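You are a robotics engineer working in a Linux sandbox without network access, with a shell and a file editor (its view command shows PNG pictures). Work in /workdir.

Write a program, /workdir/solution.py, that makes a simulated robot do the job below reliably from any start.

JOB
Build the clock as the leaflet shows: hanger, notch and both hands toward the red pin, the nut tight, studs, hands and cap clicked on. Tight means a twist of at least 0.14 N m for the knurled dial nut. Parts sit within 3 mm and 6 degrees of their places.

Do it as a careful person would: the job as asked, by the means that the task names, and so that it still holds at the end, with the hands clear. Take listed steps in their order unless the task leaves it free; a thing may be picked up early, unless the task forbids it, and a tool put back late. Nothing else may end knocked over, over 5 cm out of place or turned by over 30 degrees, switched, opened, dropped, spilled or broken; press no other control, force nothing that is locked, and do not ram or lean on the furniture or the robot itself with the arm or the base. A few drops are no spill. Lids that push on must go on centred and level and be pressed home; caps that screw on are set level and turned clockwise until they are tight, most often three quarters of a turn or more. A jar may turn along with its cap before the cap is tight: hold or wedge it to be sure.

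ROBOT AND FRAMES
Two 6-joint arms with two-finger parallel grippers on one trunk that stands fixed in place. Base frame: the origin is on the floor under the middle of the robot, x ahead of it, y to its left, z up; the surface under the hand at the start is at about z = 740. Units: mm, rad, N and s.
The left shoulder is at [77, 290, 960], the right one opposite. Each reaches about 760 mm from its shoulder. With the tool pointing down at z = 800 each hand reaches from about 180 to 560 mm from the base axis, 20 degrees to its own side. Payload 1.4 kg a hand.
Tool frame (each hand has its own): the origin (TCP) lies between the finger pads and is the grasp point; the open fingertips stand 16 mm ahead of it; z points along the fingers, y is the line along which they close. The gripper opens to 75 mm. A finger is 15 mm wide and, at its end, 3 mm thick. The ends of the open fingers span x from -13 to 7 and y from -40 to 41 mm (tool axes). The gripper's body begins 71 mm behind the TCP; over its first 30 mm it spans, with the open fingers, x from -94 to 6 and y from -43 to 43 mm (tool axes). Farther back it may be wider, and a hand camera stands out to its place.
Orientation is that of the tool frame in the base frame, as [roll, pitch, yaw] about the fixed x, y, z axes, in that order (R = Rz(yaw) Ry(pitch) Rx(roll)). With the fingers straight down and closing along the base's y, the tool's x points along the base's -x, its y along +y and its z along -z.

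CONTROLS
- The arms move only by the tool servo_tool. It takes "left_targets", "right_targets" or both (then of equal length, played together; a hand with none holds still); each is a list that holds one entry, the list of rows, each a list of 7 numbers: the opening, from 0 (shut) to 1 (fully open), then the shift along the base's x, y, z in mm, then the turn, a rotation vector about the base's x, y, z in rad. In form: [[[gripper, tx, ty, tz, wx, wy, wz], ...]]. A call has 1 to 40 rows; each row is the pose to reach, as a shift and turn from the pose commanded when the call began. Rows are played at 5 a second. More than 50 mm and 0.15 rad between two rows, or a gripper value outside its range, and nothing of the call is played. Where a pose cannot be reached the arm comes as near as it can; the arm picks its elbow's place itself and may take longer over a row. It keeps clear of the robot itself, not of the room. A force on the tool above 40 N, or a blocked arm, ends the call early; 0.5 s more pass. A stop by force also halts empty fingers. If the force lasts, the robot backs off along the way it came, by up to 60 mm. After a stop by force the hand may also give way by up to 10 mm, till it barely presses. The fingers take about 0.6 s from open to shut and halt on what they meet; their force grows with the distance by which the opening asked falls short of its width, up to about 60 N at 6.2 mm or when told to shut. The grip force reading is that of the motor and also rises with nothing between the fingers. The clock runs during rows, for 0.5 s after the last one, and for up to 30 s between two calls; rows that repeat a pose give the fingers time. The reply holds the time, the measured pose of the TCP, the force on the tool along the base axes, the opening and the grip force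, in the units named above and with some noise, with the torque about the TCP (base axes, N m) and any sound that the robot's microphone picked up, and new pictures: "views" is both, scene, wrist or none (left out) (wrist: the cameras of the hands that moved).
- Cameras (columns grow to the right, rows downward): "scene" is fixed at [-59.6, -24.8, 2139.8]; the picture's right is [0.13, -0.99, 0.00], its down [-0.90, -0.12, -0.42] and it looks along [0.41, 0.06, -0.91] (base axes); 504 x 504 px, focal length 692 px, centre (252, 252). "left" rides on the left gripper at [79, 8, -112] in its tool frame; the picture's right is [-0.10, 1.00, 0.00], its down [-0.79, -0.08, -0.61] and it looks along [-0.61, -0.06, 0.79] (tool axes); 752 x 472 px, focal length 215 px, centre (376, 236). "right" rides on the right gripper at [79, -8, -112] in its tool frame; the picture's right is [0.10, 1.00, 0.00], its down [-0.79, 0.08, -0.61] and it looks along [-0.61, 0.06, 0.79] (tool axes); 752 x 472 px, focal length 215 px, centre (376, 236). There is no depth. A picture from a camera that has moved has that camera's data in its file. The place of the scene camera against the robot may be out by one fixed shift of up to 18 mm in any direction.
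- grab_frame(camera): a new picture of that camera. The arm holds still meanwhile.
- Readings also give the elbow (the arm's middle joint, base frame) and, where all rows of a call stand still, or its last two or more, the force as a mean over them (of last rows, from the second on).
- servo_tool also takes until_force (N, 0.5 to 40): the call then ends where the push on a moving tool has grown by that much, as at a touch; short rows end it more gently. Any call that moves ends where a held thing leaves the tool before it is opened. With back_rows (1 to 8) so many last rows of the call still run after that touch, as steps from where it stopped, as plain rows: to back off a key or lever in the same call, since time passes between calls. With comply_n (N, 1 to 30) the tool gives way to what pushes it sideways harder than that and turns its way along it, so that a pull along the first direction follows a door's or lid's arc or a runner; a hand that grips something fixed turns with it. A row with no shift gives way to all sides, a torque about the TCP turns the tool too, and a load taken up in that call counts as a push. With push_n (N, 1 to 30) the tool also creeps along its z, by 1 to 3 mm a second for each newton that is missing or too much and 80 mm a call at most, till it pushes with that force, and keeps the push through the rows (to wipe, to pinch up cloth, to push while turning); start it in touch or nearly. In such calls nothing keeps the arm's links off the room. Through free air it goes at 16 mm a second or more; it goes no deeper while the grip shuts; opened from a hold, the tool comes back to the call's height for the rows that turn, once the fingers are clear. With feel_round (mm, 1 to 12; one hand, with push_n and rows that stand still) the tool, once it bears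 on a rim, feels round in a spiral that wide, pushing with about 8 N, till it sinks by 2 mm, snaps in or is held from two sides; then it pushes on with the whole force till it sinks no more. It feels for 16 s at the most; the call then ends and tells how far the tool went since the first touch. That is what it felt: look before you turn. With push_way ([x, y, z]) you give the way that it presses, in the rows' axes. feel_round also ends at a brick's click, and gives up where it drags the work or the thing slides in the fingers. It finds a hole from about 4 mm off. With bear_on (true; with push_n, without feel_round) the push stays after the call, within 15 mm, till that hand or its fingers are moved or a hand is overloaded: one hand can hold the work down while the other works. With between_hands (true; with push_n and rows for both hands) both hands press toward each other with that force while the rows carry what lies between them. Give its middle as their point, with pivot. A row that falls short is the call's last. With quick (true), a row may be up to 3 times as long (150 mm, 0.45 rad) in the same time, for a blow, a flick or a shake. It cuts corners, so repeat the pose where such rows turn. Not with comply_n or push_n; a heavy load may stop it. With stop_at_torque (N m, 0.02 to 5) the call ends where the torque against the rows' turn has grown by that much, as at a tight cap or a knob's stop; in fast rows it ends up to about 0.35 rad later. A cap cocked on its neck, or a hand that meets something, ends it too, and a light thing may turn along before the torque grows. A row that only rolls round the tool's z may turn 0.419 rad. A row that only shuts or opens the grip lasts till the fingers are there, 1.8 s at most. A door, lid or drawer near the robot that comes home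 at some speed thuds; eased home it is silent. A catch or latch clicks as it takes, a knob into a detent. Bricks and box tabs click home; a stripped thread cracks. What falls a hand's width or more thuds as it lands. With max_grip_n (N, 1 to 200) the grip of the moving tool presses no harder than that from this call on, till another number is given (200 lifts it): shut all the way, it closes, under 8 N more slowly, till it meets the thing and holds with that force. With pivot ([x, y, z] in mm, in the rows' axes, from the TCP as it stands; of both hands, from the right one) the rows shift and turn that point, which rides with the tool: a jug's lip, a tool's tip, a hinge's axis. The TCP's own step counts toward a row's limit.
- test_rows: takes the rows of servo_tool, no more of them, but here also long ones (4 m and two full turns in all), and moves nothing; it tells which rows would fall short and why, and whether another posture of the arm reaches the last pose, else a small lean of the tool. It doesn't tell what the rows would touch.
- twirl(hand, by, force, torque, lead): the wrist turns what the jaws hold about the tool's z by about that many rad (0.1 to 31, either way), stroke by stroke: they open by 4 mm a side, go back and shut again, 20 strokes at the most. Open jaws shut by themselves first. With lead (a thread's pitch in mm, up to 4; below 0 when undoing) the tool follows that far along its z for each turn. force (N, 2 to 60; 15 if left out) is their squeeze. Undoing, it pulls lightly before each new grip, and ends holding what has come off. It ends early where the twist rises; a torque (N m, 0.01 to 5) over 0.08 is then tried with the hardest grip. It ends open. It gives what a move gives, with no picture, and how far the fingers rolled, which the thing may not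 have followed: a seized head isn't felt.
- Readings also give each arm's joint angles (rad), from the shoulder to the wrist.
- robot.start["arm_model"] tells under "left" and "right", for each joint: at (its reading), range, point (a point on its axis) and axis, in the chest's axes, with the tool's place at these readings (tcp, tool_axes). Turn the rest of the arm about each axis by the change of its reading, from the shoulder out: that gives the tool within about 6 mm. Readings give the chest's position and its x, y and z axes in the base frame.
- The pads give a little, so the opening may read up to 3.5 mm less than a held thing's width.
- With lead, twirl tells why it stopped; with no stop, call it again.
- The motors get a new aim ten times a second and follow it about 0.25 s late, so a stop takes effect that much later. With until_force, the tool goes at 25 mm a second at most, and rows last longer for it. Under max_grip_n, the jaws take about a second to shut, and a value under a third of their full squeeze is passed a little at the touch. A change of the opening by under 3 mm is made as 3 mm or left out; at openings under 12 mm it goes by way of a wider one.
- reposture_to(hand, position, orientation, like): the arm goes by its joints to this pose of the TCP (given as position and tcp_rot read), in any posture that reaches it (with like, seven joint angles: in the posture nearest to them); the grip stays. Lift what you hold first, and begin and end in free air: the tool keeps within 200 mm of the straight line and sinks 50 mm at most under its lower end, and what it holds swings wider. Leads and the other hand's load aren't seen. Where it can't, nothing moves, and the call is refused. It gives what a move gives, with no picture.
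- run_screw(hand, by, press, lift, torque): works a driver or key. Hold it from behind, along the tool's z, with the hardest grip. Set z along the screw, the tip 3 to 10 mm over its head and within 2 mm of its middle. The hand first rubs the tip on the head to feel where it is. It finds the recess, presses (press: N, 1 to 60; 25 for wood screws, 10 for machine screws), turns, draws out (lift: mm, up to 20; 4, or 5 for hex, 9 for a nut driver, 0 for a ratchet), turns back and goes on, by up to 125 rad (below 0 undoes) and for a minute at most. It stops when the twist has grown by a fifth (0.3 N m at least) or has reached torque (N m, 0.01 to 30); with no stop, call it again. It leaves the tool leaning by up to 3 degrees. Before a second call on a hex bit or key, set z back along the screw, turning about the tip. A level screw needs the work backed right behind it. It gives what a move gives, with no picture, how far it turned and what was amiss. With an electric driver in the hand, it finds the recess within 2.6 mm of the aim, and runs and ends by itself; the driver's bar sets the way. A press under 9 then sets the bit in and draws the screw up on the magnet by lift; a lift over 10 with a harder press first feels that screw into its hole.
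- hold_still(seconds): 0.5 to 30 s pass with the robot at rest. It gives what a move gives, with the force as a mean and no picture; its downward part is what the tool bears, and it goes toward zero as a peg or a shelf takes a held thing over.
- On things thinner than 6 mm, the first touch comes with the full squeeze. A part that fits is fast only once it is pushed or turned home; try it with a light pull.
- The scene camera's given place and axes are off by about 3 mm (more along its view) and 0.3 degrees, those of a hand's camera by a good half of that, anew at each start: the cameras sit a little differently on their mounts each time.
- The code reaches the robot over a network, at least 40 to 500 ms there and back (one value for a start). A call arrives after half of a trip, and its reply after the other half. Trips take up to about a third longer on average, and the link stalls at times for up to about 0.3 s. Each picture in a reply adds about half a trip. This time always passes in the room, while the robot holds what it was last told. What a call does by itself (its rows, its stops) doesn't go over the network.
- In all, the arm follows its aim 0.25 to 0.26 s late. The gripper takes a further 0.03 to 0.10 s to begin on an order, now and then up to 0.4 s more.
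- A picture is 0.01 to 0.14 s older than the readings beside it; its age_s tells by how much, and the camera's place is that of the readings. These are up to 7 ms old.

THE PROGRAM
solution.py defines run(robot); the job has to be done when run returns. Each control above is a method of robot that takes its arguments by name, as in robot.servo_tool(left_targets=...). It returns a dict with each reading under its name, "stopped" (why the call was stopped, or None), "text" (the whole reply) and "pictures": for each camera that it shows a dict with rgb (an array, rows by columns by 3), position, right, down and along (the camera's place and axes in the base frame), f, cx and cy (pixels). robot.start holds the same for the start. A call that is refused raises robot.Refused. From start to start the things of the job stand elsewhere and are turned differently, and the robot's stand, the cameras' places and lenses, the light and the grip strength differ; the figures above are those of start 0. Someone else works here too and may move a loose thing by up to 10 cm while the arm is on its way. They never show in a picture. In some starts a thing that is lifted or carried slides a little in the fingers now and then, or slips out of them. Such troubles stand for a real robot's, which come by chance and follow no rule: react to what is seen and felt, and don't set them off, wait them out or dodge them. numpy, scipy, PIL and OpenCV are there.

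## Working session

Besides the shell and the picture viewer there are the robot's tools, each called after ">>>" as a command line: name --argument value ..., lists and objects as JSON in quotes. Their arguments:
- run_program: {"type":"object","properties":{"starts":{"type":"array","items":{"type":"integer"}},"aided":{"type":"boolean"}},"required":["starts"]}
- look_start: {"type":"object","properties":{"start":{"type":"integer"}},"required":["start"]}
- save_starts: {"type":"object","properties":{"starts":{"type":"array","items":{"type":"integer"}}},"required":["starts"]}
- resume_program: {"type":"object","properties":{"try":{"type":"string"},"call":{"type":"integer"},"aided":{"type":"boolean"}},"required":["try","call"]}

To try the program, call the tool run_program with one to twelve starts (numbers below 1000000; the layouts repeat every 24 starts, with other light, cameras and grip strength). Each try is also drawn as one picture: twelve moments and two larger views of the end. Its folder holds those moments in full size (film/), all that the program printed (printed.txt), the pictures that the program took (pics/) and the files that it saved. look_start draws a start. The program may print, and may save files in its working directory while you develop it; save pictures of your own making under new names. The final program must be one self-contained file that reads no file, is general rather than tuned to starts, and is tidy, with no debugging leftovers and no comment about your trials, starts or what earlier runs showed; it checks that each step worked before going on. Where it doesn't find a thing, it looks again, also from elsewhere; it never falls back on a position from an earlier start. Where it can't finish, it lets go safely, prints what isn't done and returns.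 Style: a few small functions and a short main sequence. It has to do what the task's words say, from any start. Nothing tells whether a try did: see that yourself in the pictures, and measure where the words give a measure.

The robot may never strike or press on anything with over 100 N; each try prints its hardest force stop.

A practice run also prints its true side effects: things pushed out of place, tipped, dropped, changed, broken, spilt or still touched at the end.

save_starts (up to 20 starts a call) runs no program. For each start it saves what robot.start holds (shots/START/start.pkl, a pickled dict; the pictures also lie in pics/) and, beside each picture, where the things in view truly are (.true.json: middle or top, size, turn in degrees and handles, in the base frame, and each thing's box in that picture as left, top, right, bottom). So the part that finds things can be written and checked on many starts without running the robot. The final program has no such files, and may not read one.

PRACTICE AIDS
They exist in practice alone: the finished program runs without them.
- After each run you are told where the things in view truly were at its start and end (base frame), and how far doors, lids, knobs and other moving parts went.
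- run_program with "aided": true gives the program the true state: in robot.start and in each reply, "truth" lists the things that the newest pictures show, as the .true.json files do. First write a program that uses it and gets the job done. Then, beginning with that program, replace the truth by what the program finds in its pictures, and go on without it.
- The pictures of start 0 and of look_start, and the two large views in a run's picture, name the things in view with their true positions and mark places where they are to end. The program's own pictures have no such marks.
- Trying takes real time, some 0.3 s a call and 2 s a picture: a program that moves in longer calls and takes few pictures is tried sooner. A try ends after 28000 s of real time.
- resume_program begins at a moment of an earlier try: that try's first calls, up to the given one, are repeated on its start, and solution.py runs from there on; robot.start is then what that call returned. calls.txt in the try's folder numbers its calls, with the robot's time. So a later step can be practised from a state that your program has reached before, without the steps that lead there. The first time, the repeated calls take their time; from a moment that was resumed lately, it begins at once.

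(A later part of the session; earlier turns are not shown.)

```bash
cd /workdir && cat src/a_geometry.py src/b_arm.py solution.py
```

```text
"""Builds the poured-clock kit on its jig with two soft-jointed arms.

The hand cameras survey the table, which finds the parts and calibrates both
arms against them. Each part is then fetched (by way of a free spot if it lies
awkwardly), felt onto its seat and checked. Lengths are in mm, poses are 4x4
matrices in the table's frame, and angles are degrees except for the joints.
"""
import itertools

import cv2
import numpy as np
from numpy.linalg import inv, norm
from scipy.optimize import least_squares
from scipy.spatial.transform import Rotation

X, Y, Z = np.eye(3)
TABLE = 740.0


class Trouble(Exception):
    """A step didn't work."""


# ---------------------------------------------------------------- geometry

def frame(shift=(0, 0, 0), turn=(0, 0, 0)):
    """Poses from shifts and rotation vectors; leading axes broadcast."""
    shift, turn = np.broadcast_arrays(np.asarray(shift, float), np.asarray(turn, float))
    pose = np.zeros(shift.shape[:-1] + (4, 4))
    rotation = Rotation.from_rotvec(turn.reshape(-1, 3).copy()).as_matrix()
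    pose[..., :3, :3] = rotation.reshape(shift.shape + (3,))
    pose[..., :3, 3] = shift
    pose[..., 3, 3] = 1
    return pose


def about(axis, degrees):
    return frame(turn=np.multiply.outer(np.radians(degrees), axis))


def place(pose):
    return pose[..., :3, 3]


def turn_of(pose):
    return Rotation.from_matrix(pose[..., :3, :3]).as_rotvec()


def carry(pose, points):
    return points @ np.swapaxes(pose[..., :3, :3], -1, -2) + place(pose)[..., None, :]


def raised(pose, height):
    return frame(np.multiply.outer(height, Z)) @ pose


def heading_of(vector):
    return np.degrees(np.arctan2(vector[..., 1], vector[..., 0]))


def yaw_of(pose):
    return heading_of(pose[..., :3, 0])


def lean_of(pose):
    return np.degrees(np.arccos(np.clip(pose[..., 2, 2], -1, 1)))


def wrapped(degrees):
    return (degrees + 180) % 360 - 180


def attitude(heading, tilt, roll=0):
    """The tool pointing down, then tilted forward toward a heading."""
    return about(Z, heading) @ about(Y, 180 - np.asarray(tilt)) @ about(Z, roll)


def aimed(spot, turn, point):
    """The tool's pose with that attitude which puts its own point on a spot."""
    return frame(spot) @ turn @ frame(-np.asarray(point, float))


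def disc(diameter, low, high, x=0, y=0):
    angle = np.linspace(0, 2 * np.pi, 16 if diameter < 40 else 64, endpoint=False)
    rim = np.c_[np.cos(angle), np.sin(angle)] * diameter / 2 + (x, y)
    return np.array([(*point, z) for z in (low, high) for point in rim])


def box(*spans):
    return np.array(list(itertools.product(*spans)), float)


# -------------------------------------------------------------- kinematics

AXES = np.array([Z, Y, Y, Y, Z, X])
LINKS = frame([(20, 0, 0), (0, 0, 264), (245, 0, 60), (74, 0, 0), (0, 0, 0), (166.3, 0, -44)])
FLANGE = about(Y, 90)
LOWEST = np.array([-1.9, -1.4, -1.4, -1.48, -1.45, -2.0])
HIGHEST = np.array([1.9, 1.95, 1.3, 1.48, 1.45, 2.0])
WEIGHTS = ((1, (0, 0, 132), 11.8), (2, (122, 0, 60), 8.8), (3, (50, 0, 20), 4.4),
           (4, (30, 0, 0), 3.9), (5, (60, 0, 0), 5.9))    # link, centre, N
STIFFNESS = np.array([80, 80, 80, 10, 10, 10.0])          # N m / rad
FRICTION = np.array([3, 7, 5, 4, 3, 3]) / 1000            # rad by which a joint trails
PLAY = np.array([2.1, 0, 0, 0, 1.0, 0]) / 1000            # rad by which a link trails its motor


def chain(q):
    """The six joints' frames and the tool's pose, from the arm's root."""
    turns, pose, joints = frame(turn=q[..., None] * AXES), np.eye(4), []
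    for j in range(6):
        joints.append(pose @ turns[..., j, :, :])
        pose = joints[-1] @ LINKS[j]
    return joints, pose @ FLANGE


def joints_for(pose):
    """Inverse of chain; also gives the reach to spare, below 0 if there is no posture."""
    flange = pose @ inv(FLANGE)
    wrist = place(flange @ inv(LINKS[5]))
    swing = np.arctan2(wrist[..., 1], wrist[..., 0])
    m = about(Z, -np.degrees(swing)) @ flange
    pitch = np.arctan2(-m[..., 2, 0], m[..., 0, 0])
    out = np.hypot(wrist[..., 0], wrist[..., 1]) - 20 - 74 * np.cos(pitch)
    up = wrist[..., 2] + 74 * np.sin(pitch)
    upper, fore, span = 264, np.hypot(245, 60), np.hypot(out, up)
    bend = np.arccos(np.clip((span ** 2 - upper ** 2 - fore ** 2) / (2 * upper * fore), -1, 1))
    shoulder = np.arctan2(out, up) - np.arctan2(fore * np.sin(bend), upper + fore * np.cos(bend))
    elbow = bend - np.arctan2(245, 60)
    q = np.stack([swing, shoulder, elbow, pitch - shoulder - elbow,
                  np.arcsin(np.clip(m[..., 1, 0], -1, 1)),
                  np.arctan2(-m[..., 1, 2], m[..., 1, 1])], -1)
    return q, np.minimum(upper + fore - span, 400 * np.minimum(q - LOWEST, HIGHEST - q).min(-1))


def jacobian(q, point=(0, 0, 0)):
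    """How far a point of the tool moves for each joint's turn: (..., 6, 3), mm / rad."""
    joints, tool = chain(q)
    spot = place(tool @ frame(point))
    return np.stack([np.cross(joint[..., :3, :3] @ axis, spot - place(joint))
                     for joint, axis in zip(joints, AXES)], -2)


def gravity_torques(q):
    joints, _ = chain(q)
    torques = np.zeros(q.shape)
    for link, centre, weight in WEIGHTS:
        spot = place(joints[link] @ frame(centre))
        for j in range(1, link + 1):
            lever = np.cross(joints[j][..., :3, :3] @ AXES[j], spot - place(joints[j]))
            torques[..., j] -= weight * lever[..., 2] / 1000
    return torques


# ------------------------------------------------------------------ the arms

# What is off in an arm, as (usual value, spread): its root's shift and lean, its joints' zeros
# and their sag per N m, and its camera's shift and turn on the hand.
ROOT_SHIFT, ROOT_LEAN, ZEROS, SAG, CAMERA_SHIFT, CAMERA_TURN = (
    slice(0, 3), slice(3, 6), slice(6, 12), slice(12, 18), slice(18, 21), slice(21, 24))
USUAL, SPREAD = np.array(
    [(0, 10), (0, 8), (0, 6), (0, .008), (0, .018), (0, .001)]
    + [(0, .008), (0, .008), (0, .012), (0, .04), (0, .04), (0, .04)]
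    + [(0, 1e-4), (.0009, .0004), (.0005, .0012), (.007, .007), (.012, .012), (0, 1e-4)]
    + [(0, 2)] * 3 + [(0, .003)] * 3).T


def pose_read(reply, name):
    turn = Rotation.from_euler("xyz", reply[name + "_tcp_rot"]).as_rotvec()
    return frame(reply[name + "_position"], turn)


def camera_read(picture):
    axes = np.transpose([picture[key] for key in ("right", "down", "along")])
    return frame(picture["position"], Rotation.from_matrix(axes).as_rotvec())


class Arm:
    """One arm with its calibration. Its poses are true ones, its joints as the motors read."""

    def __init__(self, robot, name):
        self.robot, self.name = robot, name
        self.side = 1 if name == "left" else -1
        self.root = frame((60, 300 * self.side, 960))
        self.errors = USUAL.copy()
        self.mount = inv(pose_read(robot.start, name)) @ camera_read(robot.start["pictures"][name])
        self.q, self.slack = self.joints_read(robot.start), np.zeros(6)
        self.note(robot.start)
        self.aim, self.aim_known, self.gap = self.q, False, self.opening
        self.load, self.hold = None, None

    def joints_read(self, reply):
        return joints_for(inv(self.root) @ pose_read(reply, self.name))[0]

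    def note(self, reply):
        q = self.joints_read(reply)
        self.slack = np.clip(self.slack + q - self.q, -PLAY, PLAY)
        self.q, self.reply = q, reply
        self.opening = reply[self.name + "_opening"]

    def true_pose(self, q, errors=None):
        e = self.errors if errors is None else errors
        tool = chain(q + e[ZEROS] + e[SAG] * gravity_torques(q))[1]
        return self.root @ frame(e[ROOT_SHIFT], e[ROOT_LEAN]) @ tool

    def eye(self, errors=None):
        e = self.errors if errors is None else errors
        return frame(e[CAMERA_SHIFT]) @ self.mount @ frame(turn=e[CAMERA_TURN])

    @property
    def pose(self):
        return self.true_pose(self.q - self.slack)

    def solve(self, pose):
        """The joints that give a true pose, and the reach to spare there."""
        e = self.errors
        q, spare = joints_for(inv(self.root @ frame(e[ROOT_SHIFT], e[ROOT_LEAN])) @ pose)
        q = q - e[ZEROS] - e[SAG] * gravity_torques(q - e[ZEROS])
        return q, np.minimum(spare, 400 * np.minimum(q - LOWEST, HIGHEST - q).min(-1))

    def rows(self, path):
        poses, start = chain(np.array(path))[1], chain(self.aim)[1]
        moves = np.c_[place(poses) - place(start), turn_of(poses @ inv(start))]
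        return {self.name + "_targets": [[[self.gap / 75, *move] for move in moves.tolist()]]}

    def play(self, path, **options):
        """Runs through joint aims, a row each; tells whether the arm did so without a stop."""
        heard = ""
        for first in range(0, len(path), 40):
            part = path[first:first + 40]
            self.note(self.robot.servo_tool(**self.rows(part), **options))
            self.heard = heard = heard + str(self.reply.get("heard", ""))
            self.aim = part[-1]
            if self.reply["stopped"] or "out of reach" in self.reply["text"]:
                self.aim, self.aim_known = self.q, False
                return False
        return True

    def glide(self, *goals, step=30, rest=2, **options):
        """Moves by the joints through goals, at about step mm a row."""
        path, last = [], self.aim
        for goal in goals:
            poses = chain(np.linspace(last, goal, 9))[1]
            length = norm(np.diff(place(poses), axis=0), axis=1).sum()
            angle = norm(turn_of(poses[1:] @ inv(poses[:-1])), axis=1).sum()
            count = int(max(length / step, angle / min(.11, step / 200))) + 1
            path += list(np.linspace(last, goal, count + 1)[1:])
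            last = goal
        return self.play(path + [last] * rest, **options)

    def go(self, *poses, **options):
        """Moves through true poses, aiming past the last by what friction holds back."""
        goals, spare = self.solve(np.array(poses))
        if spare.min() < -12:
            raise Trouble("out of reach")
        way = goals[-1] - (goals[-2] if len(goals) > 1 else self.q)
        goals[-1] += (FRICTION + PLAY) * np.clip(way / .004, -1, 1)
        return self.glide(*goals, **options)

    def regain_aim(self):
        """After a stop the commanded pose isn't known; this sets it anew, in free air."""
        if not self.aim_known:
            pose = self.root @ chain(self.q)[1]
            self.note(self.robot.reposture_to(
                hand=self.name, position=place(pose).tolist(),
                orientation=Rotation.from_matrix(pose[:3, :3]).as_euler("xyz").tolist()))
            self.aim, self.aim_known = joints_for(inv(self.root) @ pose)[0], True

    def set_gap(self, gap, force=200):
        self.gap = gap
        self.play([self.aim] * 6, max_grip_n=force)

    def press(self, force, q, point):
        """Presses straight down from the posture q, through the joints' springiness."""
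        return self.glide(q - jacobian(q, point) @ Z * force / 1000 / STIFFNESS, step=6, rest=3)
import pickle,time
for f in('a_geometry','b_arm'):exec(open(f'/workdir/src/{f}.py').read())
S=[(45,330,960,0,5,0),(30,450,920,-10,20,30),(20,320,940,-25,30,-10),(0,485,900,15,13,-15),(-5,540,890,-10,42,50),(-10,400,875,50,30,-5),(-10,300,875,0,-12,-50),(-20,460,965,0,22,10),(-30,455,880,75,5,15),(-35,520,875,-70,30,15),(-38,520,875,0,18,-15),(-45,400,875,25,40,-45),(-55,340,890,15,0,55),(-58,440,960,-15,15,0)]
def poses(a,S):
    S=np.array(S,float);az,r,z,hd,tl,ro=S.T;s=a.side
    sp=np.c_[60+r*np.cos(np.radians(az)),s*(300+r*np.sin(np.radians(az))),z]
    return frame(sp)@attitude(s*(az+hd),tl,s*ro)
def run(robot):
    t=time.time();A=[Arm(robot,h) for h in('left','right')];L=[];T={}
    for a in A:a.regain_aim()
    for a in A:print(a.go(*poses(a,[(50,300,970,0,0,0)]),step=40))
    for a in A:
        for i,P in enumerate(poses(a,S)):
            a.gap=30 if i in(2,6,12) else 75
            ok=a.go(P,step=40)
            if not ok:print(a.name,i,a.reply['text'].split('\n')[0:3],[l for l in a.reply['text'].split('\n') if 'reach' in l]);a.regain_aim()
            o=robot.grab_frame(camera=a.name);a.note(o);p=dict(o['pictures'][a.name]);p['rgb']=cv2.imencode('.png',p['rgb'])[1]
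            L.append(dict(h=a.name,q=a.q,slack=a.slack,aim=a.aim,op=a.opening,pic=p,truth=o.get('truth'),reply={k:v for k,v in o.items() if k not in('pictures','truth')}))
        a.go(*poses(a,[(50,300,970,0,0,0)]),step=40)
    st=dict(robot.start);st['pictures']={k:{**v,'rgb':None} for k,v in st['pictures'].items()}
    pickle.dump((st,L),open('survey.pkl','wb'));print('real',time.time()-t)
```

```bash
cd /workdir && cat w/cal0.py w/cal2.py w/design.py w/mont.py; cat w/exp.py | head -120
```

```text
import pickle,sys,json
sys.path.insert(0,'w')
from kin import *
import cv2
from scipy.optimize import least_squares
np.set_printoptions(precision=2,suppress=True,linewidth=200)
def chroma(rgb):
    l=np.log(cv2.GaussianBlur(rgb.astype('f4'),(0,0),.6)+4)
    c=np.dstack([l[...,0]-l[...,1],l[...,2]-l[...,1],l.mean(2)])
    v=c[::4,::4].reshape(-1,3);v=v[(v[:,0]<-.04)&(v[:,1]<-.1)&(v[:,0]>-.4)&(v[:,2]>3.9)]
    return c-np.median(v,0)
def blobs(rgb):
    c=chroma(rgb);out=[]
    m=((np.hypot(np.maximum(c[...,0],0),c[...,1])>.13)|(c[...,0]<-.2)|(c[...,2]<-1.1)).astype('u1')
    n,l,st,ce=cv2.connectedComponentsWithStats(m)
    f=rgb.astype('f4')
    for k in range(1,n):
        x,y,w,h,a=st[k]
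        if a<15 or a>2500 or x<3 or y<3 or x+w>748 or y+h>468: continue
        sl=np.s_[y-3:y+h+3,x-3:x+w+3];b=(l[sl]==k)
        col=np.median(c[sl][b],0)
        kind='white' if col[1]>.08 and col[2]>-.2 and col[0]>.1 else 'brass' if col[1]<-.3 and col[0]<.62 else 'red' if col[0]>.6 and col[1]>-.3 else None
        if not kind: continue
        s=c[sl][...,:2]@(col[:2]/(col[:2]@col[:2]))
        up=cv2.resize(s*cv2.dilate(b.astype('u1'),np.ones((3,3))),None,fx=4,fy=4,interpolation=cv2.INTER_CUBIC)>.45
        pts=np.argwhere(up)[:,::-1].astype('f4');H=cv2.convexHull(pts);M=cv2.moments(H)
        if M['m00']<10: continue
        out.append((kind,np.array([M['m10'],M['m01']])/M['m00']/4-.375+[x-3,y-3]))
    # dial holes
    teal=cv2.morphologyEx((c[...,0]<-.25).astype('u1'),cv2.MORPH_CLOSE,np.ones((15,15)))
    w=((c[...,0]>.1)&(c[...,2]>.1)&(c[...,1]>.05)).astype('u1')
    w2=cv2.morphologyEx(w,cv2.MORPH_CLOSE,np.ones((3,3)))
    n,l,st,ce=cv2.connectedComponentsWithStats(w2)
    for k in range(1,n):
        x,y,ww,h,a=st[k]
        if a<20 or a>1500 or x<3 or y<3 or x+ww>748 or y+h>468: continue
        sl=np.s_[y-3:y+h+3,x-3:x+ww+3];b=(l[sl]==k).astype('u1')
        ring=(cv2.dilate(b,np.ones((7,7)))>0)&(cv2.dilate(b,np.ones((3,3)))==0)
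        H=cv2.convexHull(np.argwhere(b)[:,::-1].astype('i4'));hull=cv2.fillConvexPoly(np.zeros_like(b),H,1)
        ring&=hull==0
        if ring.sum()==0 or (c[sl][...,0][ring]<-.05).mean()<.75: continue
        inner=cv2.erode(hull,np.ones((3,3)))>0
        if inner.sum()<5: continue
        g=f[sl].mean(2);top=np.percentile(g[b>0],70);d=np.clip(top*.8-g,0,None)*inner
        if d.max()<.15*top: continue
        yy,xx=np.mgrid[:d.shape[0],:d.shape[1]]
        out.append(('hole',np.array([(xx*d).sum(),(yy*d).sum()])/d.sum()+[x-3,y-3]))
    return out
def campose(P): return np.array([P['right'],P['down'],P['along']]).T,np.array(P['position'])
def ortho(R): u,_,v=np.linalg.svd(R);return u@v
def proj(R,p,X,f=215.2):
    c=(X-p)@R;return c[...,:2]/np.maximum(c[...,2:],1e-3)*f+[375.5,235.5]
def marks(truth):
    L=[]
    for t in truth:
        n=t['name'];c=np.array(t['centre'])
        if 'stud' in n:L.append(('white',[*c[:2],749.7]))
        if 'rubber' in n:L.append(('red',[*c[:2],741.5]))
        if 'brass' in n:L.append(('brass',[*c[:2],740.8]))
        if 'nut' in n:L.append(('brass',[*c[:2],744.5]))
        if 'cap' in n:L.append(('brass',[*c[:2],745]))
        if 'poured' in n:
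            L.append(('hole',[*c[:2],798]))
            for k in range(4):a=np.radians(t['yaw']+90*k);L.append(('hole',[c[0]+60*np.cos(a),c[1]+60*np.sin(a),798]))
    return [k for k,_ in L],np.array([p for _,p in L])
def load(run):
    st,L=pickle.load(open(f'runs/{run}/log.pkl','rb'))
    T={(t['name'],tuple(t['centre'])):t for o in [st]+[l[3] for l in L] for t in o['truth']}
    K,X=marks(T.values());V=[];prev={}
    for h,p,R,o in L:
        q=ik(h,np.array(o[h+'_position']),rpy(o[h+'_tcp_rot']))[0]
        dq=q-prev.get(h,q);prev[h]=q
        if not o.get('pictures'): continue
        P=o['pictures'][h];Rc,pc=campose(P);Rc=ortho(Rc)
        B=blobs(P['rgb'])
        rays=np.array([np.r_[(b[1]-[375.5,235.5])/215.2,1] for b in B]).reshape(-1,3);rays/=np.linalg.norm(rays,axis=1)[:,None]
        D=(X-pc)@Rc;D/=np.linalg.norm(D,axis=1)[:,None]
        cand=[(i,j) for i in range(len(B)) for j in range(len(X)) if B[i][0]==K[j] and rays[i]@D[j]>np.cos(.2)]
        best=[]
        for a in cand:
            for b in cand:
                if a[0]<b[0] and a[1]!=b[1]:
                    r=Rot.align_vectors(rays[[a[0],b[0]]],D[[a[1],b[1]]])[0]
                    if r.magnitude()>.2: continue
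                    E=r.apply(D);g=[(i,j) for i,j in cand if rays[i]@E[j]>np.cos(.035)]
                    if len(g)>len(best):best=g
        Rt=rpy(o[h+'_tcp_rot']);pt=np.array(o[h+'_position'])
        V.append(dict(h=h,q=q,dq=dq,qc=ik(h,p,R)[0],Rc=Rc,pc=pc,m=[(B[i][1],j) for i,j in best] if len(best)>=3 else [],rgb=P['rgb'],B=B,mount=(Rt.T@Rc,Rt.T@(pc-pt)),op=o[h+'_opening']))
    return K,X,V
if __name__=='__main__':
  for s in (0,7,16):
    K,X,V=load(f'006_start{s}')
    pickle.dump((K,X,V),open(f'w/cal{s}.pkl','wb'))
    print(s,[len(v['m']) for v in V])
    for h in('left','right'):
        M=np.array([np.r_[v['mount'][1],np.degrees(Rot.from_matrix(v['mount'][0]).as_rotvec())] for v in V if v['h']==h]);print(h,M.mean(0),M.std(0))
import os;os.environ['OMP_NUM_THREADS']='1';os.environ['OPENBLAS_NUM_THREADS']='1'
import sys;sys.path.insert(0,'w')
from cal1 import *
AX=np.eye(3)[[2,1,1,1,2,0]];LK=np.array([(20,0,0),(0,0,264),(245,0,60),(74,0,0),(0,0,0),(166.3,0,-44.)])
def rv(w): return Rot.from_rotvec(w).as_matrix()
G={'off':(6,.04),'mp':(3,2.5),'mr':(3,.004),'g':(6,.015),'gs':(6,.01),'dq':(6,.005),'e':(6,.005),'sc':(6,.02),'base':(3,10),'baser':(2,.02),'sin':(12,.02),'len':(18,2.),'tw':(18,.01),'g4':(1,.015),'gs4':(1,.01),'ls':(1,.02),'bend':(1,.005)}
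def fit(K,X,V,h,use,verbose=True,xs=.4):
    V=[v for v in V if v['h']==h and len(v['m'])>=3]
    Q=np.array([v['q'] for v in V]);g=np.array([grav(h,q) for q in Q]);DQ=np.array([v['dq'] for v in V]);E=np.array([v['qc'] for v in V])-Q
    vi=np.array([i for i,v in enumerate(V) for m in v['m']]);xi=np.array([m[1] for v in V for m in v['m']]);uv=np.array([m[0] for v in V for m in v['m']])
    mp=np.array(MOUNT[h][0]);mR=Rot.from_rotvec(MOUNT[h][1],degrees=True).as_matrix()
    sig=np.concatenate([np.full(*G[k]) for k in use])
    def unpack(x):
        d={k:np.zeros(n) for k,(n,_) in G.items()};i=0
        for k in use:n=G[k][0];d[k]=x[i:i+n];i+=n
        return d,x[i:].reshape(-1,3)
    def pose(d):
        q=Q+d['off']+d['g']*g+d['gs']*np.tanh(g/.05)+d['dq']*np.tanh(DQ/.02)+d['e']*np.clip(E/.01,-1,1)+d['sc']*Q+d['sin'][:6]*np.sin(Q)+d['sin'][6:]*np.cos(Q)
        q[:,3]+=d['g4']*g[:,3]+d['gs4']*np.tanh(g[:,3]/.05)
        R=rv([*d['baser'],0])[None];p=np.array([60,300. if h=='left' else -300.,960])+d['base']
        for j in range(6):
            R=R@rv(q[:,j,None]*AX[j]);p=p+R@(LK[j]*(1+d['ls'])+d['len'][3*j:3*j+3]);R=R@rv(d['tw'][3*j:3*j+3])
        R=R@FL
        return R@mR@rv(d['mr']),p+R@(mp+d['mp'])
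    def raw(x):
        d,dX=unpack(x);R,p=pose(d);c=np.einsum('ni,nij->nj',(X+dX)[xi]-p[vi],R[vi])
        return c[:,:2]/c[:,2:]*215.2+[375.5,235.5]-uv
    def res(x):
        r=raw(x);e=np.linalg.norm(r,axis=1)[:,None]/.3;r=r/.3*np.sqrt(np.log1p(e*e/4)*4+1e-12)/(e+1e-6)
        return np.r_[r.ravel(),x[:len(sig)]/sig,x[len(sig):]/xs]
    x=np.zeros(len(sig)+X.size);sc=np.r_[sig,np.full(X.size,.5)]
    x=least_squares(lambda x:np.r_[raw(x).ravel()/2,x/sc],x,x_scale=sc,loss='soft_l1',max_nfev=10).x
    o=least_squares(res,x,x_scale=sc,max_nfev=30);x=o.x
    d,dX=unpack(x);r=raw(x);e=np.linalg.norm(r,axis=1)
    if verbose is not None: print(h,use,'cost %.0f median %.2f p90 %.2f'%(o.cost,np.median(e),np.percentile(e,90)))
    if verbose:
        print('    ',*[f"{k} {d[k] if k in('mp','base','len','ls') else np.degrees(d[k])}" for k in use])
    return dict(d=d,dX=dX,r=r,V=V,pose=pose(d),cost=o.cost,e=e,vi=vi,xi=xi)
if __name__=='__main__':
  D={s:pickle.load(open(f'w/cal{s}.pkl','rb')) for s in (0,7,16)}
  b=['off','mp','mr','base','baser']
  for use in [b,b+['g'],b+['g4'],b+['gs4'],b+['g','gs'],b+['g','dq'],b+['g','e'],b+['g','sc'],b+['g','sin'],b+['g','len'],b+['g','tw'],b+['g','gs','dq'],b+['g','gs','dq','len','tw','sin']]:
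    F=[fit(*D[s],h,use,None) for s in D for h in('left','right')]
    print(use[5:],[int(f['cost']) for f in F],[round(float(np.median(f['e'])),2) for f in F])
import os;os.environ['OPENBLAS_NUM_THREADS']='1'
import sys,pickle,json
for f in('a_geometry','b_arm'):exec(open(f'/workdir/src/{f}.py').read())
np.set_printoptions(precision=2,suppress=True,linewidth=200)
class Rb:start=pickle.load(open('/workdir/shots/0/start.pkl','rb'))
A={h:Arm(Rb,h) for h in('left','right')}
def layout(i):
    T={}
    for c in ['scene','left','right']:
        for t in json.load(open(f'/workdir/shots/{i}/pics/000_{c}.true.json'))['things']: T[(t['name'],tuple(t['centre']))]=t
    L=[];O=[]
    for t in T.values():
        c=np.array(t['centre']);O.append(c)
        if any(k in t['name'] for k in('stud','wash','nut','cap')):L.append(c)
        if 'poured' in t['name']:D=c
    return np.array(L),np.array(O),D
LAY=[layout(i) for i in range(24)]
def visible(cam,P,D):
    c=carry(inv(cam),P);uv=c[...,:2]/np.maximum(c[...,2:],1)*215.2
    ok=(c[...,2]>0)&(abs(uv[...,0])<360)&(abs(uv[...,1])<225)
    ok&=~((uv[...,1]>-35)&(abs(uv[...,0])<55+(uv[...,1]+35)*1.1)&(abs(uv[...,0])<170)&((abs(uv[...,0])>45)|(uv[...,1]>70)))
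    d=norm(c,axis=-1);el=-(P-place(cam)[:,None])[...,2]/d
    ok&=(c[...,2]<420)&(el>.35)
    C=place(cam)[:,None]
    for z,f in((795,lambda h:norm(h-D[:2],axis=-1)<95),(770,lambda h:(abs(h-(D[:2]+(-36,-235)))<(85,65)).all(-1))):
        ok&=~f((C+(P-C)*((C[...,2:]-z)/(C[...,2:]-P[...,2:])))[...,:2])
    return ok,uv,c
def poses(a,S):
    S=np.array(S,float);az,r,z,hd,tl,ro=S.T;s=a.side
    sp=np.c_[60+r*np.cos(np.radians(az)),s*(300+r*np.sin(np.radians(az))),z]
    return frame(sp)@attitude(s*(az+hd),tl,s*ro)
W=[(0,420,745,0,25,0),(-35,520,800,0,28,0),(-35,520,800,-70,28,0),(-35,520,800,60,28,0),(-35,380,745,50,25,0),(20,400,745,-60,25,0),(-20,640,745,0,40,0),(-50,400,745,0,25,0)]
def score(S,lays,verbose=False):
    pre={}
    for h,a in A.items():
        q,sp=a.solve(poses(a,S))
        if sp.min()<12:return 1e9
        qw=a.solve(poses(a,W))[0]
        E=[USUAL+SPREAD*1e-3*d for d in np.r_[np.zeros((1,24)),np.eye(24)]]
        cams=np.array([a.true_pose(q,e)@a.eye(e) for e in E]);tips=np.array([a.true_pose(qw,e)@frame((0,0,14)) for e in E])
        pre[h]=cams,(place(tips[1:])-place(tips[0]))*1e3,turn_of((tips[1:]@inv(tips[0])).reshape(-1,4,4)).reshape(24,-1,3)*1e3
    out=[];miss=0
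    for i in lays:
        P,O,D=LAY[i];n=len(P);H=np.zeros((48+3*n,)*2);H[:48,:48]=np.eye(48);cnt=0;best=0
        for k,h in enumerate(A):
            cams=pre[h][0];ok,uv,c=visible(cams[0],P,D)
            cc=carry(inv(cams[1:]),P);J=np.zeros((ok.sum(),2,48+3*n));J[:,:,24*k:24*k+24]=np.moveaxis((cc[...,:2]/cc[...,2:]*215.2-uv)[:,ok]*1e3,0,-1)
            vi,pi=np.nonzero(ok)
            for d in range(3):
                cc=carry(inv(cams[0]),P+1e-3*np.eye(3)[d]);J[np.arange(len(pi)),:,48+3*pi+d]=(cc[...,:2]/cc[...,2:]*215.2-uv)[ok]*1e3
            J=J.reshape(-1,48+3*n)/.4;H+=J.T@J
            for d in range(3):H[24*k+18+d,24*k+18+d]+=(2/.4)**2
            o2,_,c2=visible(cams[0],O*[1,1,0]+[0,0,745]+(O[:,2:]>790)*60*Z,D);cnt=cnt+(o2&(c2[...,2]<330)).sum(0)
        H[48+2::3,48+2::3]+=np.eye(n)/.4**2;H[48:,48:]+=np.eye(3*n)*1e-6
        for j in(0,1,6):H[j,j]+=1e4
        C=inv(H);e=[]
        for k,h in enumerate(A):
            Ck=C[24*k:24*k+24,24*k:24*k+24]
            e.append([np.sqrt(np.einsum('iwd,ij,jwd->d',M,Ck,M)/len(W)) for M in pre[h][1:]])
        e=np.array(e);out.append(np.r_[e[:,0].ravel(),np.degrees(e[:,1]).max(0)]);miss+=np.maximum(3-cnt,0).sum()
        if verbose:print(i,out[-1],cnt)
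    out=np.array(out)
    return (out**2*[1,1,3,1,1,3,10,10,10]).sum(1).mean()+miss*.3
if __name__=='__main__':
    rng=np.random.default_rng(int(sys.argv[1]));lays=[1,2,4,5,11,13,17,22,23,20]
    S=np.array([(50,300,930,0,0,0),(30,430,900,0,30,0),(20,330,980,0,5,50),(0,470,900,0,40,0),(0,280,900,0,-10,0),(-15,420,960,-40,15,0),(-30,480,890,0,25,0),(-45,300,920,0,0,-50),(-50,420,900,50,20,0),(-60,380,930,-30,25,0),(-40,450,880,-60,25,0),(0,400,880,50,25,0)],float)
    lo=np.array([-62,260,870,-80,-15,-60]);hi=np.array([55,540,1000,80,45,60])
    best=score(S,lays);print(best);import time;t=time.time()
    while time.time()-t<240:
        T=S.copy();k=rng.integers(len(S));T[k]=np.clip(np.round((T[k]+rng.normal(size=6)*(hi-lo)*rng.choice([.08,.3])*(rng.random(6)<.6))/5)*5,lo,hi)
        if 300+T[k,1]*np.sin(np.radians(T[k,0]))<-80:continue
        s=score(T,lays)
        if s<best:best,S=s,T
    S=S[np.argsort(S[:,0])];print(best,S.astype(int).tolist());score(S,range(24),True)
import sys
from PIL import Image, ImageDraw
def mont(files,out,cols=2,crop=None,scale=1):
    ims=[]
    for f in files:
        im=Image.open(f).convert('RGB')
        if crop: im=im.crop(crop)
        if scale!=1: im=im.resize((int(im.width*scale),int(im.height*scale)),Image.BICUBIC)
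        ImageDraw.Draw(im).text((3,3),f.split('/')[-1][:-4],fill=(255,255,0))
        ims.append(im)
    w=max(i.width for i in ims);h=max(i.height for i in ims)
    M=Image.new('RGB',(w*min(cols,len(ims)),h*((len(ims)+cols-1)//cols)))
    for k,i in enumerate(ims): M.paste(i,(k%cols*w,k//cols*h))
    M.save(out)
if __name__=='__main__':
    import argparse
    a=argparse.ArgumentParser();a.add_argument('f',nargs='+');a.add_argument('-o',default='w/a.png');a.add_argument('-c',type=int,default=2);a.add_argument('-b');a.add_argument('-s',type=float,default=1)
    a=a.parse_args()
    mont(a.f,a.o,a.c,tuple(map(int,a.b.split(','))) if a.b else None,a.s)
import sys,os,pickle
sys.path.insert(0,'/workdir/w')
from kin import *
from cal1 import grav,MOUNT
np.set_printoptions(precision=1,suppress=True,linewidth=200)
D=pickle.load(open('/workdir/w/D0.pkl','rb'))
def rv(w): return Rot.from_rotvec(w).as_matrix()
BAND=np.array([3,7,5,4,3,3])*1e-3
K=np.array([80,80,80,10,10,10.])
N=[0];S={}
class Arm:
    def __init__(s,robot,h):
        s.r=robot;s.h=h;s.d=D[h];s.b=np.array([60,300. if h=='left' else -300.,960]);s.B=rv([*s.d['baser'],0])
        s.read(robot.start);s.cp,s.cR=s.rp,s.rR;s.g=s.op/75
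    def read(s,o):
        h=s.h;s.o=o;s.rp=np.array(o[h+'_position']);s.rR=rpy(o[h+'_tcp_rot']);s.q=ik(h,s.rp,s.rR)[0];s.p,s.R=s.true(s.q);s.op=o[h+'_opening']
        s.F=np.array(o.get(h+'_mean force',o[h+'_force']));s.T=np.array(o[h+'_torque'])
    def true(s,q):
        d=s.d;p,R=fk(s.h,q+d['off']+d['g']*grav(s.h,q));return s.B@(p-s.b)+s.b+d['base'],s.B@R
    def solve(s,p,R):
        d=s.d;q,m=ik(s.h,s.B.T@(p-s.b-d['base'])+s.b,s.B.T@R)
        q=q-d['off']-d['g']*grav(s.h,q-d['off'])
        assert m>1 and abs(q[3])<1.53 and abs(q[4])<1.53 and abs(q[5])<2.05,(p,q,m)
        return q
    def play(s,Q,g=None,**k):
        if g is not None:s.g=g/75
        for i in range(0,len(Q),40):
            P=[fk(s.h,q) for q in Q[i:i+40]]
            rows=[[s.g,*(a-s.cp),*Rot.from_matrix(b@s.cR.T).as_rotvec()] for a,b in P]
            o=s.r.servo_tool(**{s.h+'_targets':[rows]},**k);N[0]+=1
            s.cp,s.cR=P[-1];s.read(o)
            extra=[l for l in o['text'].split('\n') if l.split(':')[0] not in o and not l.startswith('stops so')]
            open('text.txt','a').write(f'--- {N[0]} {s.h} cmd {s.cp}\n'+o['text']+'\n')
            if extra:print('   >>',extra)
            assert 'out of reach' not in o['text'],o['text']
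            if 'commanded pose is now' in o['text']:s.cp,s.cR=s.rp,s.rR;break
        return o
    @property
    def qc(s): return ik(s.h,s.cp,s.cR)[0]
    def go(s,p,R,g=None,step=25,hold=2,comp=True,**k):
        p=np.array(p,float);q=s.solve(p,R)
        if comp:q=q+BAND*np.clip((q-s.q)/.004,-1,1)
        p1,R1=fk(s.h,q);d=p1-s.cp;w=Rot.from_matrix(R1@s.cR.T).as_rotvec()
        n=int(max(1,np.ceil(np.linalg.norm(d)/step),np.ceil(np.linalg.norm(w)/.1)))
        q0=s.qc
        if np.linalg.norm(w)>.3:n=int(n*1.3);Q=[q0+(q-q0)*i/n for i in range(1,n+1)]
        else:Q=[ik(s.h,s.cp+d*i/n,rv(w*i/n)@s.cR)[0] for i in range(1,n+1)]
        return s.play(Q+[q]*hold,g,**k)
    def fine(s,p,R,tol=.5,ztol=2,n=8,**k):
        s.go(p,R,**k)
        for i in range(n):
            e=s.p-p
            assert np.linalg.norm(e)<12,e
            if np.hypot(*e[:2])<tol and abs(e[2])<ztol:break
            dq=s.solve(np.array(p,float),R)-s.q
            if abs(e[2])<ztol:
                J=s.jac()[:2][:,[3,4]]
                dq=np.zeros(6);dq[[3,4]]=np.linalg.solve(J,-e[:2])
            mv=abs(dq)>.001
            qc=np.where(mv,s.q+dq+BAND*np.sign(dq),s.qc)
            qc=np.where(mv&((qc-s.qc)*np.sign(dq)<.001),s.qc+.001*np.sign(dq),qc)
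            s.play([qc]*2)
        print('fine',i,s.p-p)
    def jac(s):
        p,R,J=chain(s.h,s.q);return np.array([np.r_[np.cross(a,p-o),a] for o,a,_ in J]).T
    def push(s,F,hold=2,q=None,**k):
        q=s.q if q is None else q
        qc=q+s.jac()[:3].T@np.array(F)/1000/K
        q0=s.qc;n=int(np.ceil(np.linalg.norm(fk(s.h,qc)[0]-s.cp)/5))+1
        return s.play([q0+(qc-q0)*i/n for i in range(1,n+1)]+[qc]*hold,**k)
    def grip(s,g,**k):
        o=s.play([s.qc]*6,g,**k);print('grip',s.op,o[s.h+'_finger_force']);return o
    def cam(s):
        d=s.d;mp=np.array(MOUNT[s.h][0]);mR=Rot.from_rotvec(MOUNT[s.h][1],degrees=True).as_matrix()
        return s.R@mR@rv(d['mr']),s.p+s.R@(mp+d['mp'])
    def resync(s,h=0):
        p=s.rp+h*Z;o=s.r.reposture_to(hand=s.h,position=list(p),orientation=list(Rot.from_matrix(s.rR).as_euler('xyz')));N[0]+=1;s.cp,s.cR=p,s.rR;s.read(o)
    def snap(s):
        o=s.r.grab_frame(camera=s.h);N[0]+=1;return o
    def camto(s,c,yaw,tilt,roll=0,**k):
        R=orient(yaw,tilt,roll);p=np.array(c)-R@[79,8 if s.h=='left' else -8,-112];return s.go(p,R,**k)
    def lookat(s,t,az,el,dist,**k):
        # camera at azimuth az (heading), elevation el, target on optical axis - 25deg
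        c=np.array(t)-dist*np.array([np.cos(np.radians(el))*np.cos(np.radians(az)),np.cos(np.radians(el))*np.sin(np.radians(az)),-np.sin(np.radians(el))])
        return s.camto(c,az,90-el-38+20,**k)
def truth(o,*names):
    for t in o.get('truth',[]):
        if any(n in t['name'] for n in names):print('   truth',t['name'],t['centre'],t['yaw'],t['tilt'],{k:v for k,v in t.items() if k not in('name','centre','yaw','tilt','size','box','foot_top_z')})
def store(name,*arms):
    pickle.dump([(a.cp,a.cR,a.g) for a in arms]+[N[0],dict(S)],open(f'/workdir/w/st_{name}.pkl','wb'));print('== stored',name,'at call',N[0])
def restore(name,*arms):
    V=pickle.load(open(f'/workdir/w/st_{name}.pkl','rb'))
    for a,v in zip(arms,V):a.cp,a.cR,a.g=v
    N[0]=V[2] if len(V)>2 else 47
    if len(V)>3:S.update(V[3])
Z=np.array([0,0,1.])
def tcp(pt,R,g=(0,0,10)): return np.array(pt,float)-R@g

def where(o,name,near=None):
    T=[t for t in o['truth'] if name in t['name']]
    if near is not None:T.sort(key=lambda t:np.linalg.norm(np.array(t['centre'][:2])-near[:2]))
    t=T[0];c=np.array(t['centre'],float)
    if 'move' in name:a=np.radians(t['yaw']+90);c[:2]-=11*np.array([np.cos(a),np.sin(a)])
    if 'hand' in name:a=np.radians(t['yaw']+90);c[:2]-=(19.5 if 'hour' in name else 32.5)*np.array([np.cos(a),np.sin(a)])
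    return c,t['yaw']
def pick(A,name,near,z,yaw,tilt,op,g=(0,0,10),force=200,touch=False,off=(0,0,0),shut=0):
    R=orient(yaw,tilt);S=np.array([*near[:2],z],float)
    A.go(tcp(S+100*Z,R,g),R,g=op)
    for i in range(4):
        A.go(tcp(S+45*Z,R,g),R);c,a=where(A.snap(),name,S);c[2]=z
        if np.linalg.norm(c-S)<3:
            S=c+off;A.fine(tcp(S+(3 if touch else 0)*Z,R,g),R,step=8,n=4,tol=.8,ztol=1.2)
            c,a=where(A.snap(),name,S);c[2]=z
            if np.linalg.norm(c-S)<4:break
            A.go(tcp(S+60*Z,R,g),R)
        S=c
    if touch:
        A.go(tcp(S-3*Z,R,g),R,step=3,hold=3);print('touch',A.p+A.R@g-S,A.F)
    A.grip(shut,**({'max_grip_n':force} if force else {}));g=A.R.T@(S-A.p);print('g',g);A.snap()
    A.go(tcp(S+60*Z,R,g),R,step=15);truth(A.snap(),name);print('opening',A.op)
```

```bash
cd /workdir && sed -i 's/self.aim, self.aim_known, self.gap = self.q, False, self.opening/self.aim, self.aim_known, self.gap = self.q, False, min(self.opening, 75)/' src/b_arm.py && sed -i 's/o=robot.grab_frame(camera=a.name);a.note(o);/o=robot.grab_frame(camera=a.name);/' solution.py && cat shots/20/pics/*scene.true.json | head -c 3000; ls shots/20 shots/20/pics
```

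```text
{"time_s": 0.0, "things": [{"name": "clock movement", "centre": [396.0, 105.0, 769.0], "size": [56.0, 78.0, 58.0], "yaw": 92.0, "tilt": 0, "foot_top_z": [740.0, 798.0], "box": [185, 268, 226, 306]}, {"name": "poured dial", "centre": [625.0, 335.0, 795.0], "size": [180.0, 179.0, 6.0], "yaw": -125.0, "tilt": 0, "foot_top_z": [792.0, 798.0], "box": [190, 100, 270, 176]}, {"name": "rubber washer", "centre": [493.0, 16.0, 741.0], "size": [24.0, 24.0, 3.0], "yaw": 169.0, "tilt": 0, "foot_top_z": [740.0, 743.0], "box": [262, 292, 274, 304]}, {"name": "brass washer", "centre": [563.0, -4.0, 741.0], "size": [22.0, 22.0, 2.0], "yaw": 150.0, "tilt": 0, "foot_top_z": [740.0, 742.0], "box": [296, 280, 307, 291]}, {"name": "knurled dial nut", "centre": [419.0, -113.0, 744.0], "size": [21.0, 21.0, 9.0], "yaw": -165.0, "tilt": 0, "foot_top_z": [740.0, 749.0], "box": [272, 366, 282, 378]}, {"name": "hour stud", "centre": [636.0, 242.0, 747.0], "size": [14.0, 14.0, 14.0], "yaw": 109.0, "tilt": 0, "foot_top_z": [740.0, 754.0], "box": [254, 172, 261, 180]}, {"name": "hour stud", "centre": [540.0, -174.0, 747.0], "size": [14.0, 14.0, 14.0], "yaw": 26.0, "tilt": 0, "foot_top_z": [740.0, 754.0], "box": [344, 355, 352, 363]}, {"name": "hour stud", "centre": [456.0, -35.0, 747.0], "size": [14.0, 14.0, 14.0], "yaw": -61.0, "tilt": 0, "foot_top_z": [740.0, 754.0], "box": [265, 324, 272, 332]}, {"name": "hour stud", "centre": [426.0, -118.0, 756.0], "size": [14.0, 14.0, 14.0], "yaw": 154.0, "tilt": 0, "foot_top_z": [749.0, 764.0], "box": [279, 367, 287, 375]}, {"name": "short hour hand", "centre": [509.0, 242.0, 744.0], "size": [14.0, 53.0, 8.0], "yaw": -84.0, "tilt": 0, "foot_top_z": [740.0, 748.0], "box": [199, 202, 218, 219]}, {"name": "long minute hand", "centre": [388.0, 196.0, 744.0],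 "size": [14.0, 79.0, 8.0], "yaw": -106.0, "tilt": 0, "foot_top_z": [740.0, 748.0], "box": [154, 252, 192, 267]}, {"name": "centre cap", "centre": [732.0, 56.0, 745.0], "size": [13.0, 13.0, 11.0], "yaw": 145.0, "tilt": 0, "foot_top_z": [740.0, 751.0], "box": [344, 213, 351, 220]}]}shots/20:
pics
start.pkl

shots/20/pics:
000_left.json
000_left.png
000_left.true.json
000_right.json
000_right.png
000_right.true.json
000_scene.json
000_scene.png
000_scene.true.json
```

>>> run_program --starts '[20]' --aided true

```text
start 20: the program ran to its end; ended at 140 s after 62 calls; force stops 0; side effects: none; picture: runs/042_start20/film.png
truly, at the start (base frame, mm): clock movement middle [396.0, 105.0, 769.0], turned 92.0 degrees; poured dial middle [625.0, 335.0, 795.0], turned -125.0 degrees; rubber washer middle [493.0, 16.0, 741.0], turned 169.0 degrees; brass washer middle [563.0, -4.0, 741.0], turned 150.0 degrees; knurled dial nut middle [419.0, -113.0, 744.0], turned -165.0 degrees; hour stud middle [636.0, 242.0, 747.0], turned 109.0 degrees; hour stud middle [540.0, -174.0, 747.0], turned 26.0 degrees; hour stud middle [456.0, -35.0, 747.0], turned -61.0 degrees; hour stud middle [426.0, -118.0, 756.0], turned 154.0 degrees; short hour hand middle [509.0, 242.0, 744.0], turned -84.0 degrees; long minute hand middle [388.0, 196.0, 744.0], turned -106.0 degrees; centre cap middle [732.0, 56.0, 745.0], turned 145.0 degrees
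truly, at the end (base frame, mm): clock movement middle [396.0, 105.0, 769.0], turned 92.0 degrees; poured dial middle [625.0, 335.0, 795.0], turned -125.0 degrees; rubber washer middle [493.0, 16.0, 741.0], turned 169.0 degrees; brass washer middle [563.0, -4.0, 741.0], turned 150.0 degrees; knurled dial nut middle [419.0, -113.0, 744.0], turned -165.0 degrees; hour stud middle [636.0, 242.0, 747.0], turned 109.0 degrees; hour stud middle [540.0, -174.0, 747.0], turned 26.0 degrees; hour stud middle [456.0, -35.0, 747.0], turned -61.0 degrees; hour stud middle [426.0, -118.0, 756.0], turned 154.0 degrees; short hour hand middle [509.0, 242.0, 744.0], turned -84.0 degrees; long minute hand middle [388.0, 196.0, 744.0], turned -106.0 degrees; centre cap middle [732.0, 56.0, 745.0], turned 145.0 degrees
True
True
real 84.98699903488159
```

```bash
cd /workdir && ls runs/042_start20/pics | grep -c png; python3 w/mont.py $(ls runs/042_start20/pics/*left.png | tail -14) -c 3 -s 0.75
```

```text
31
```

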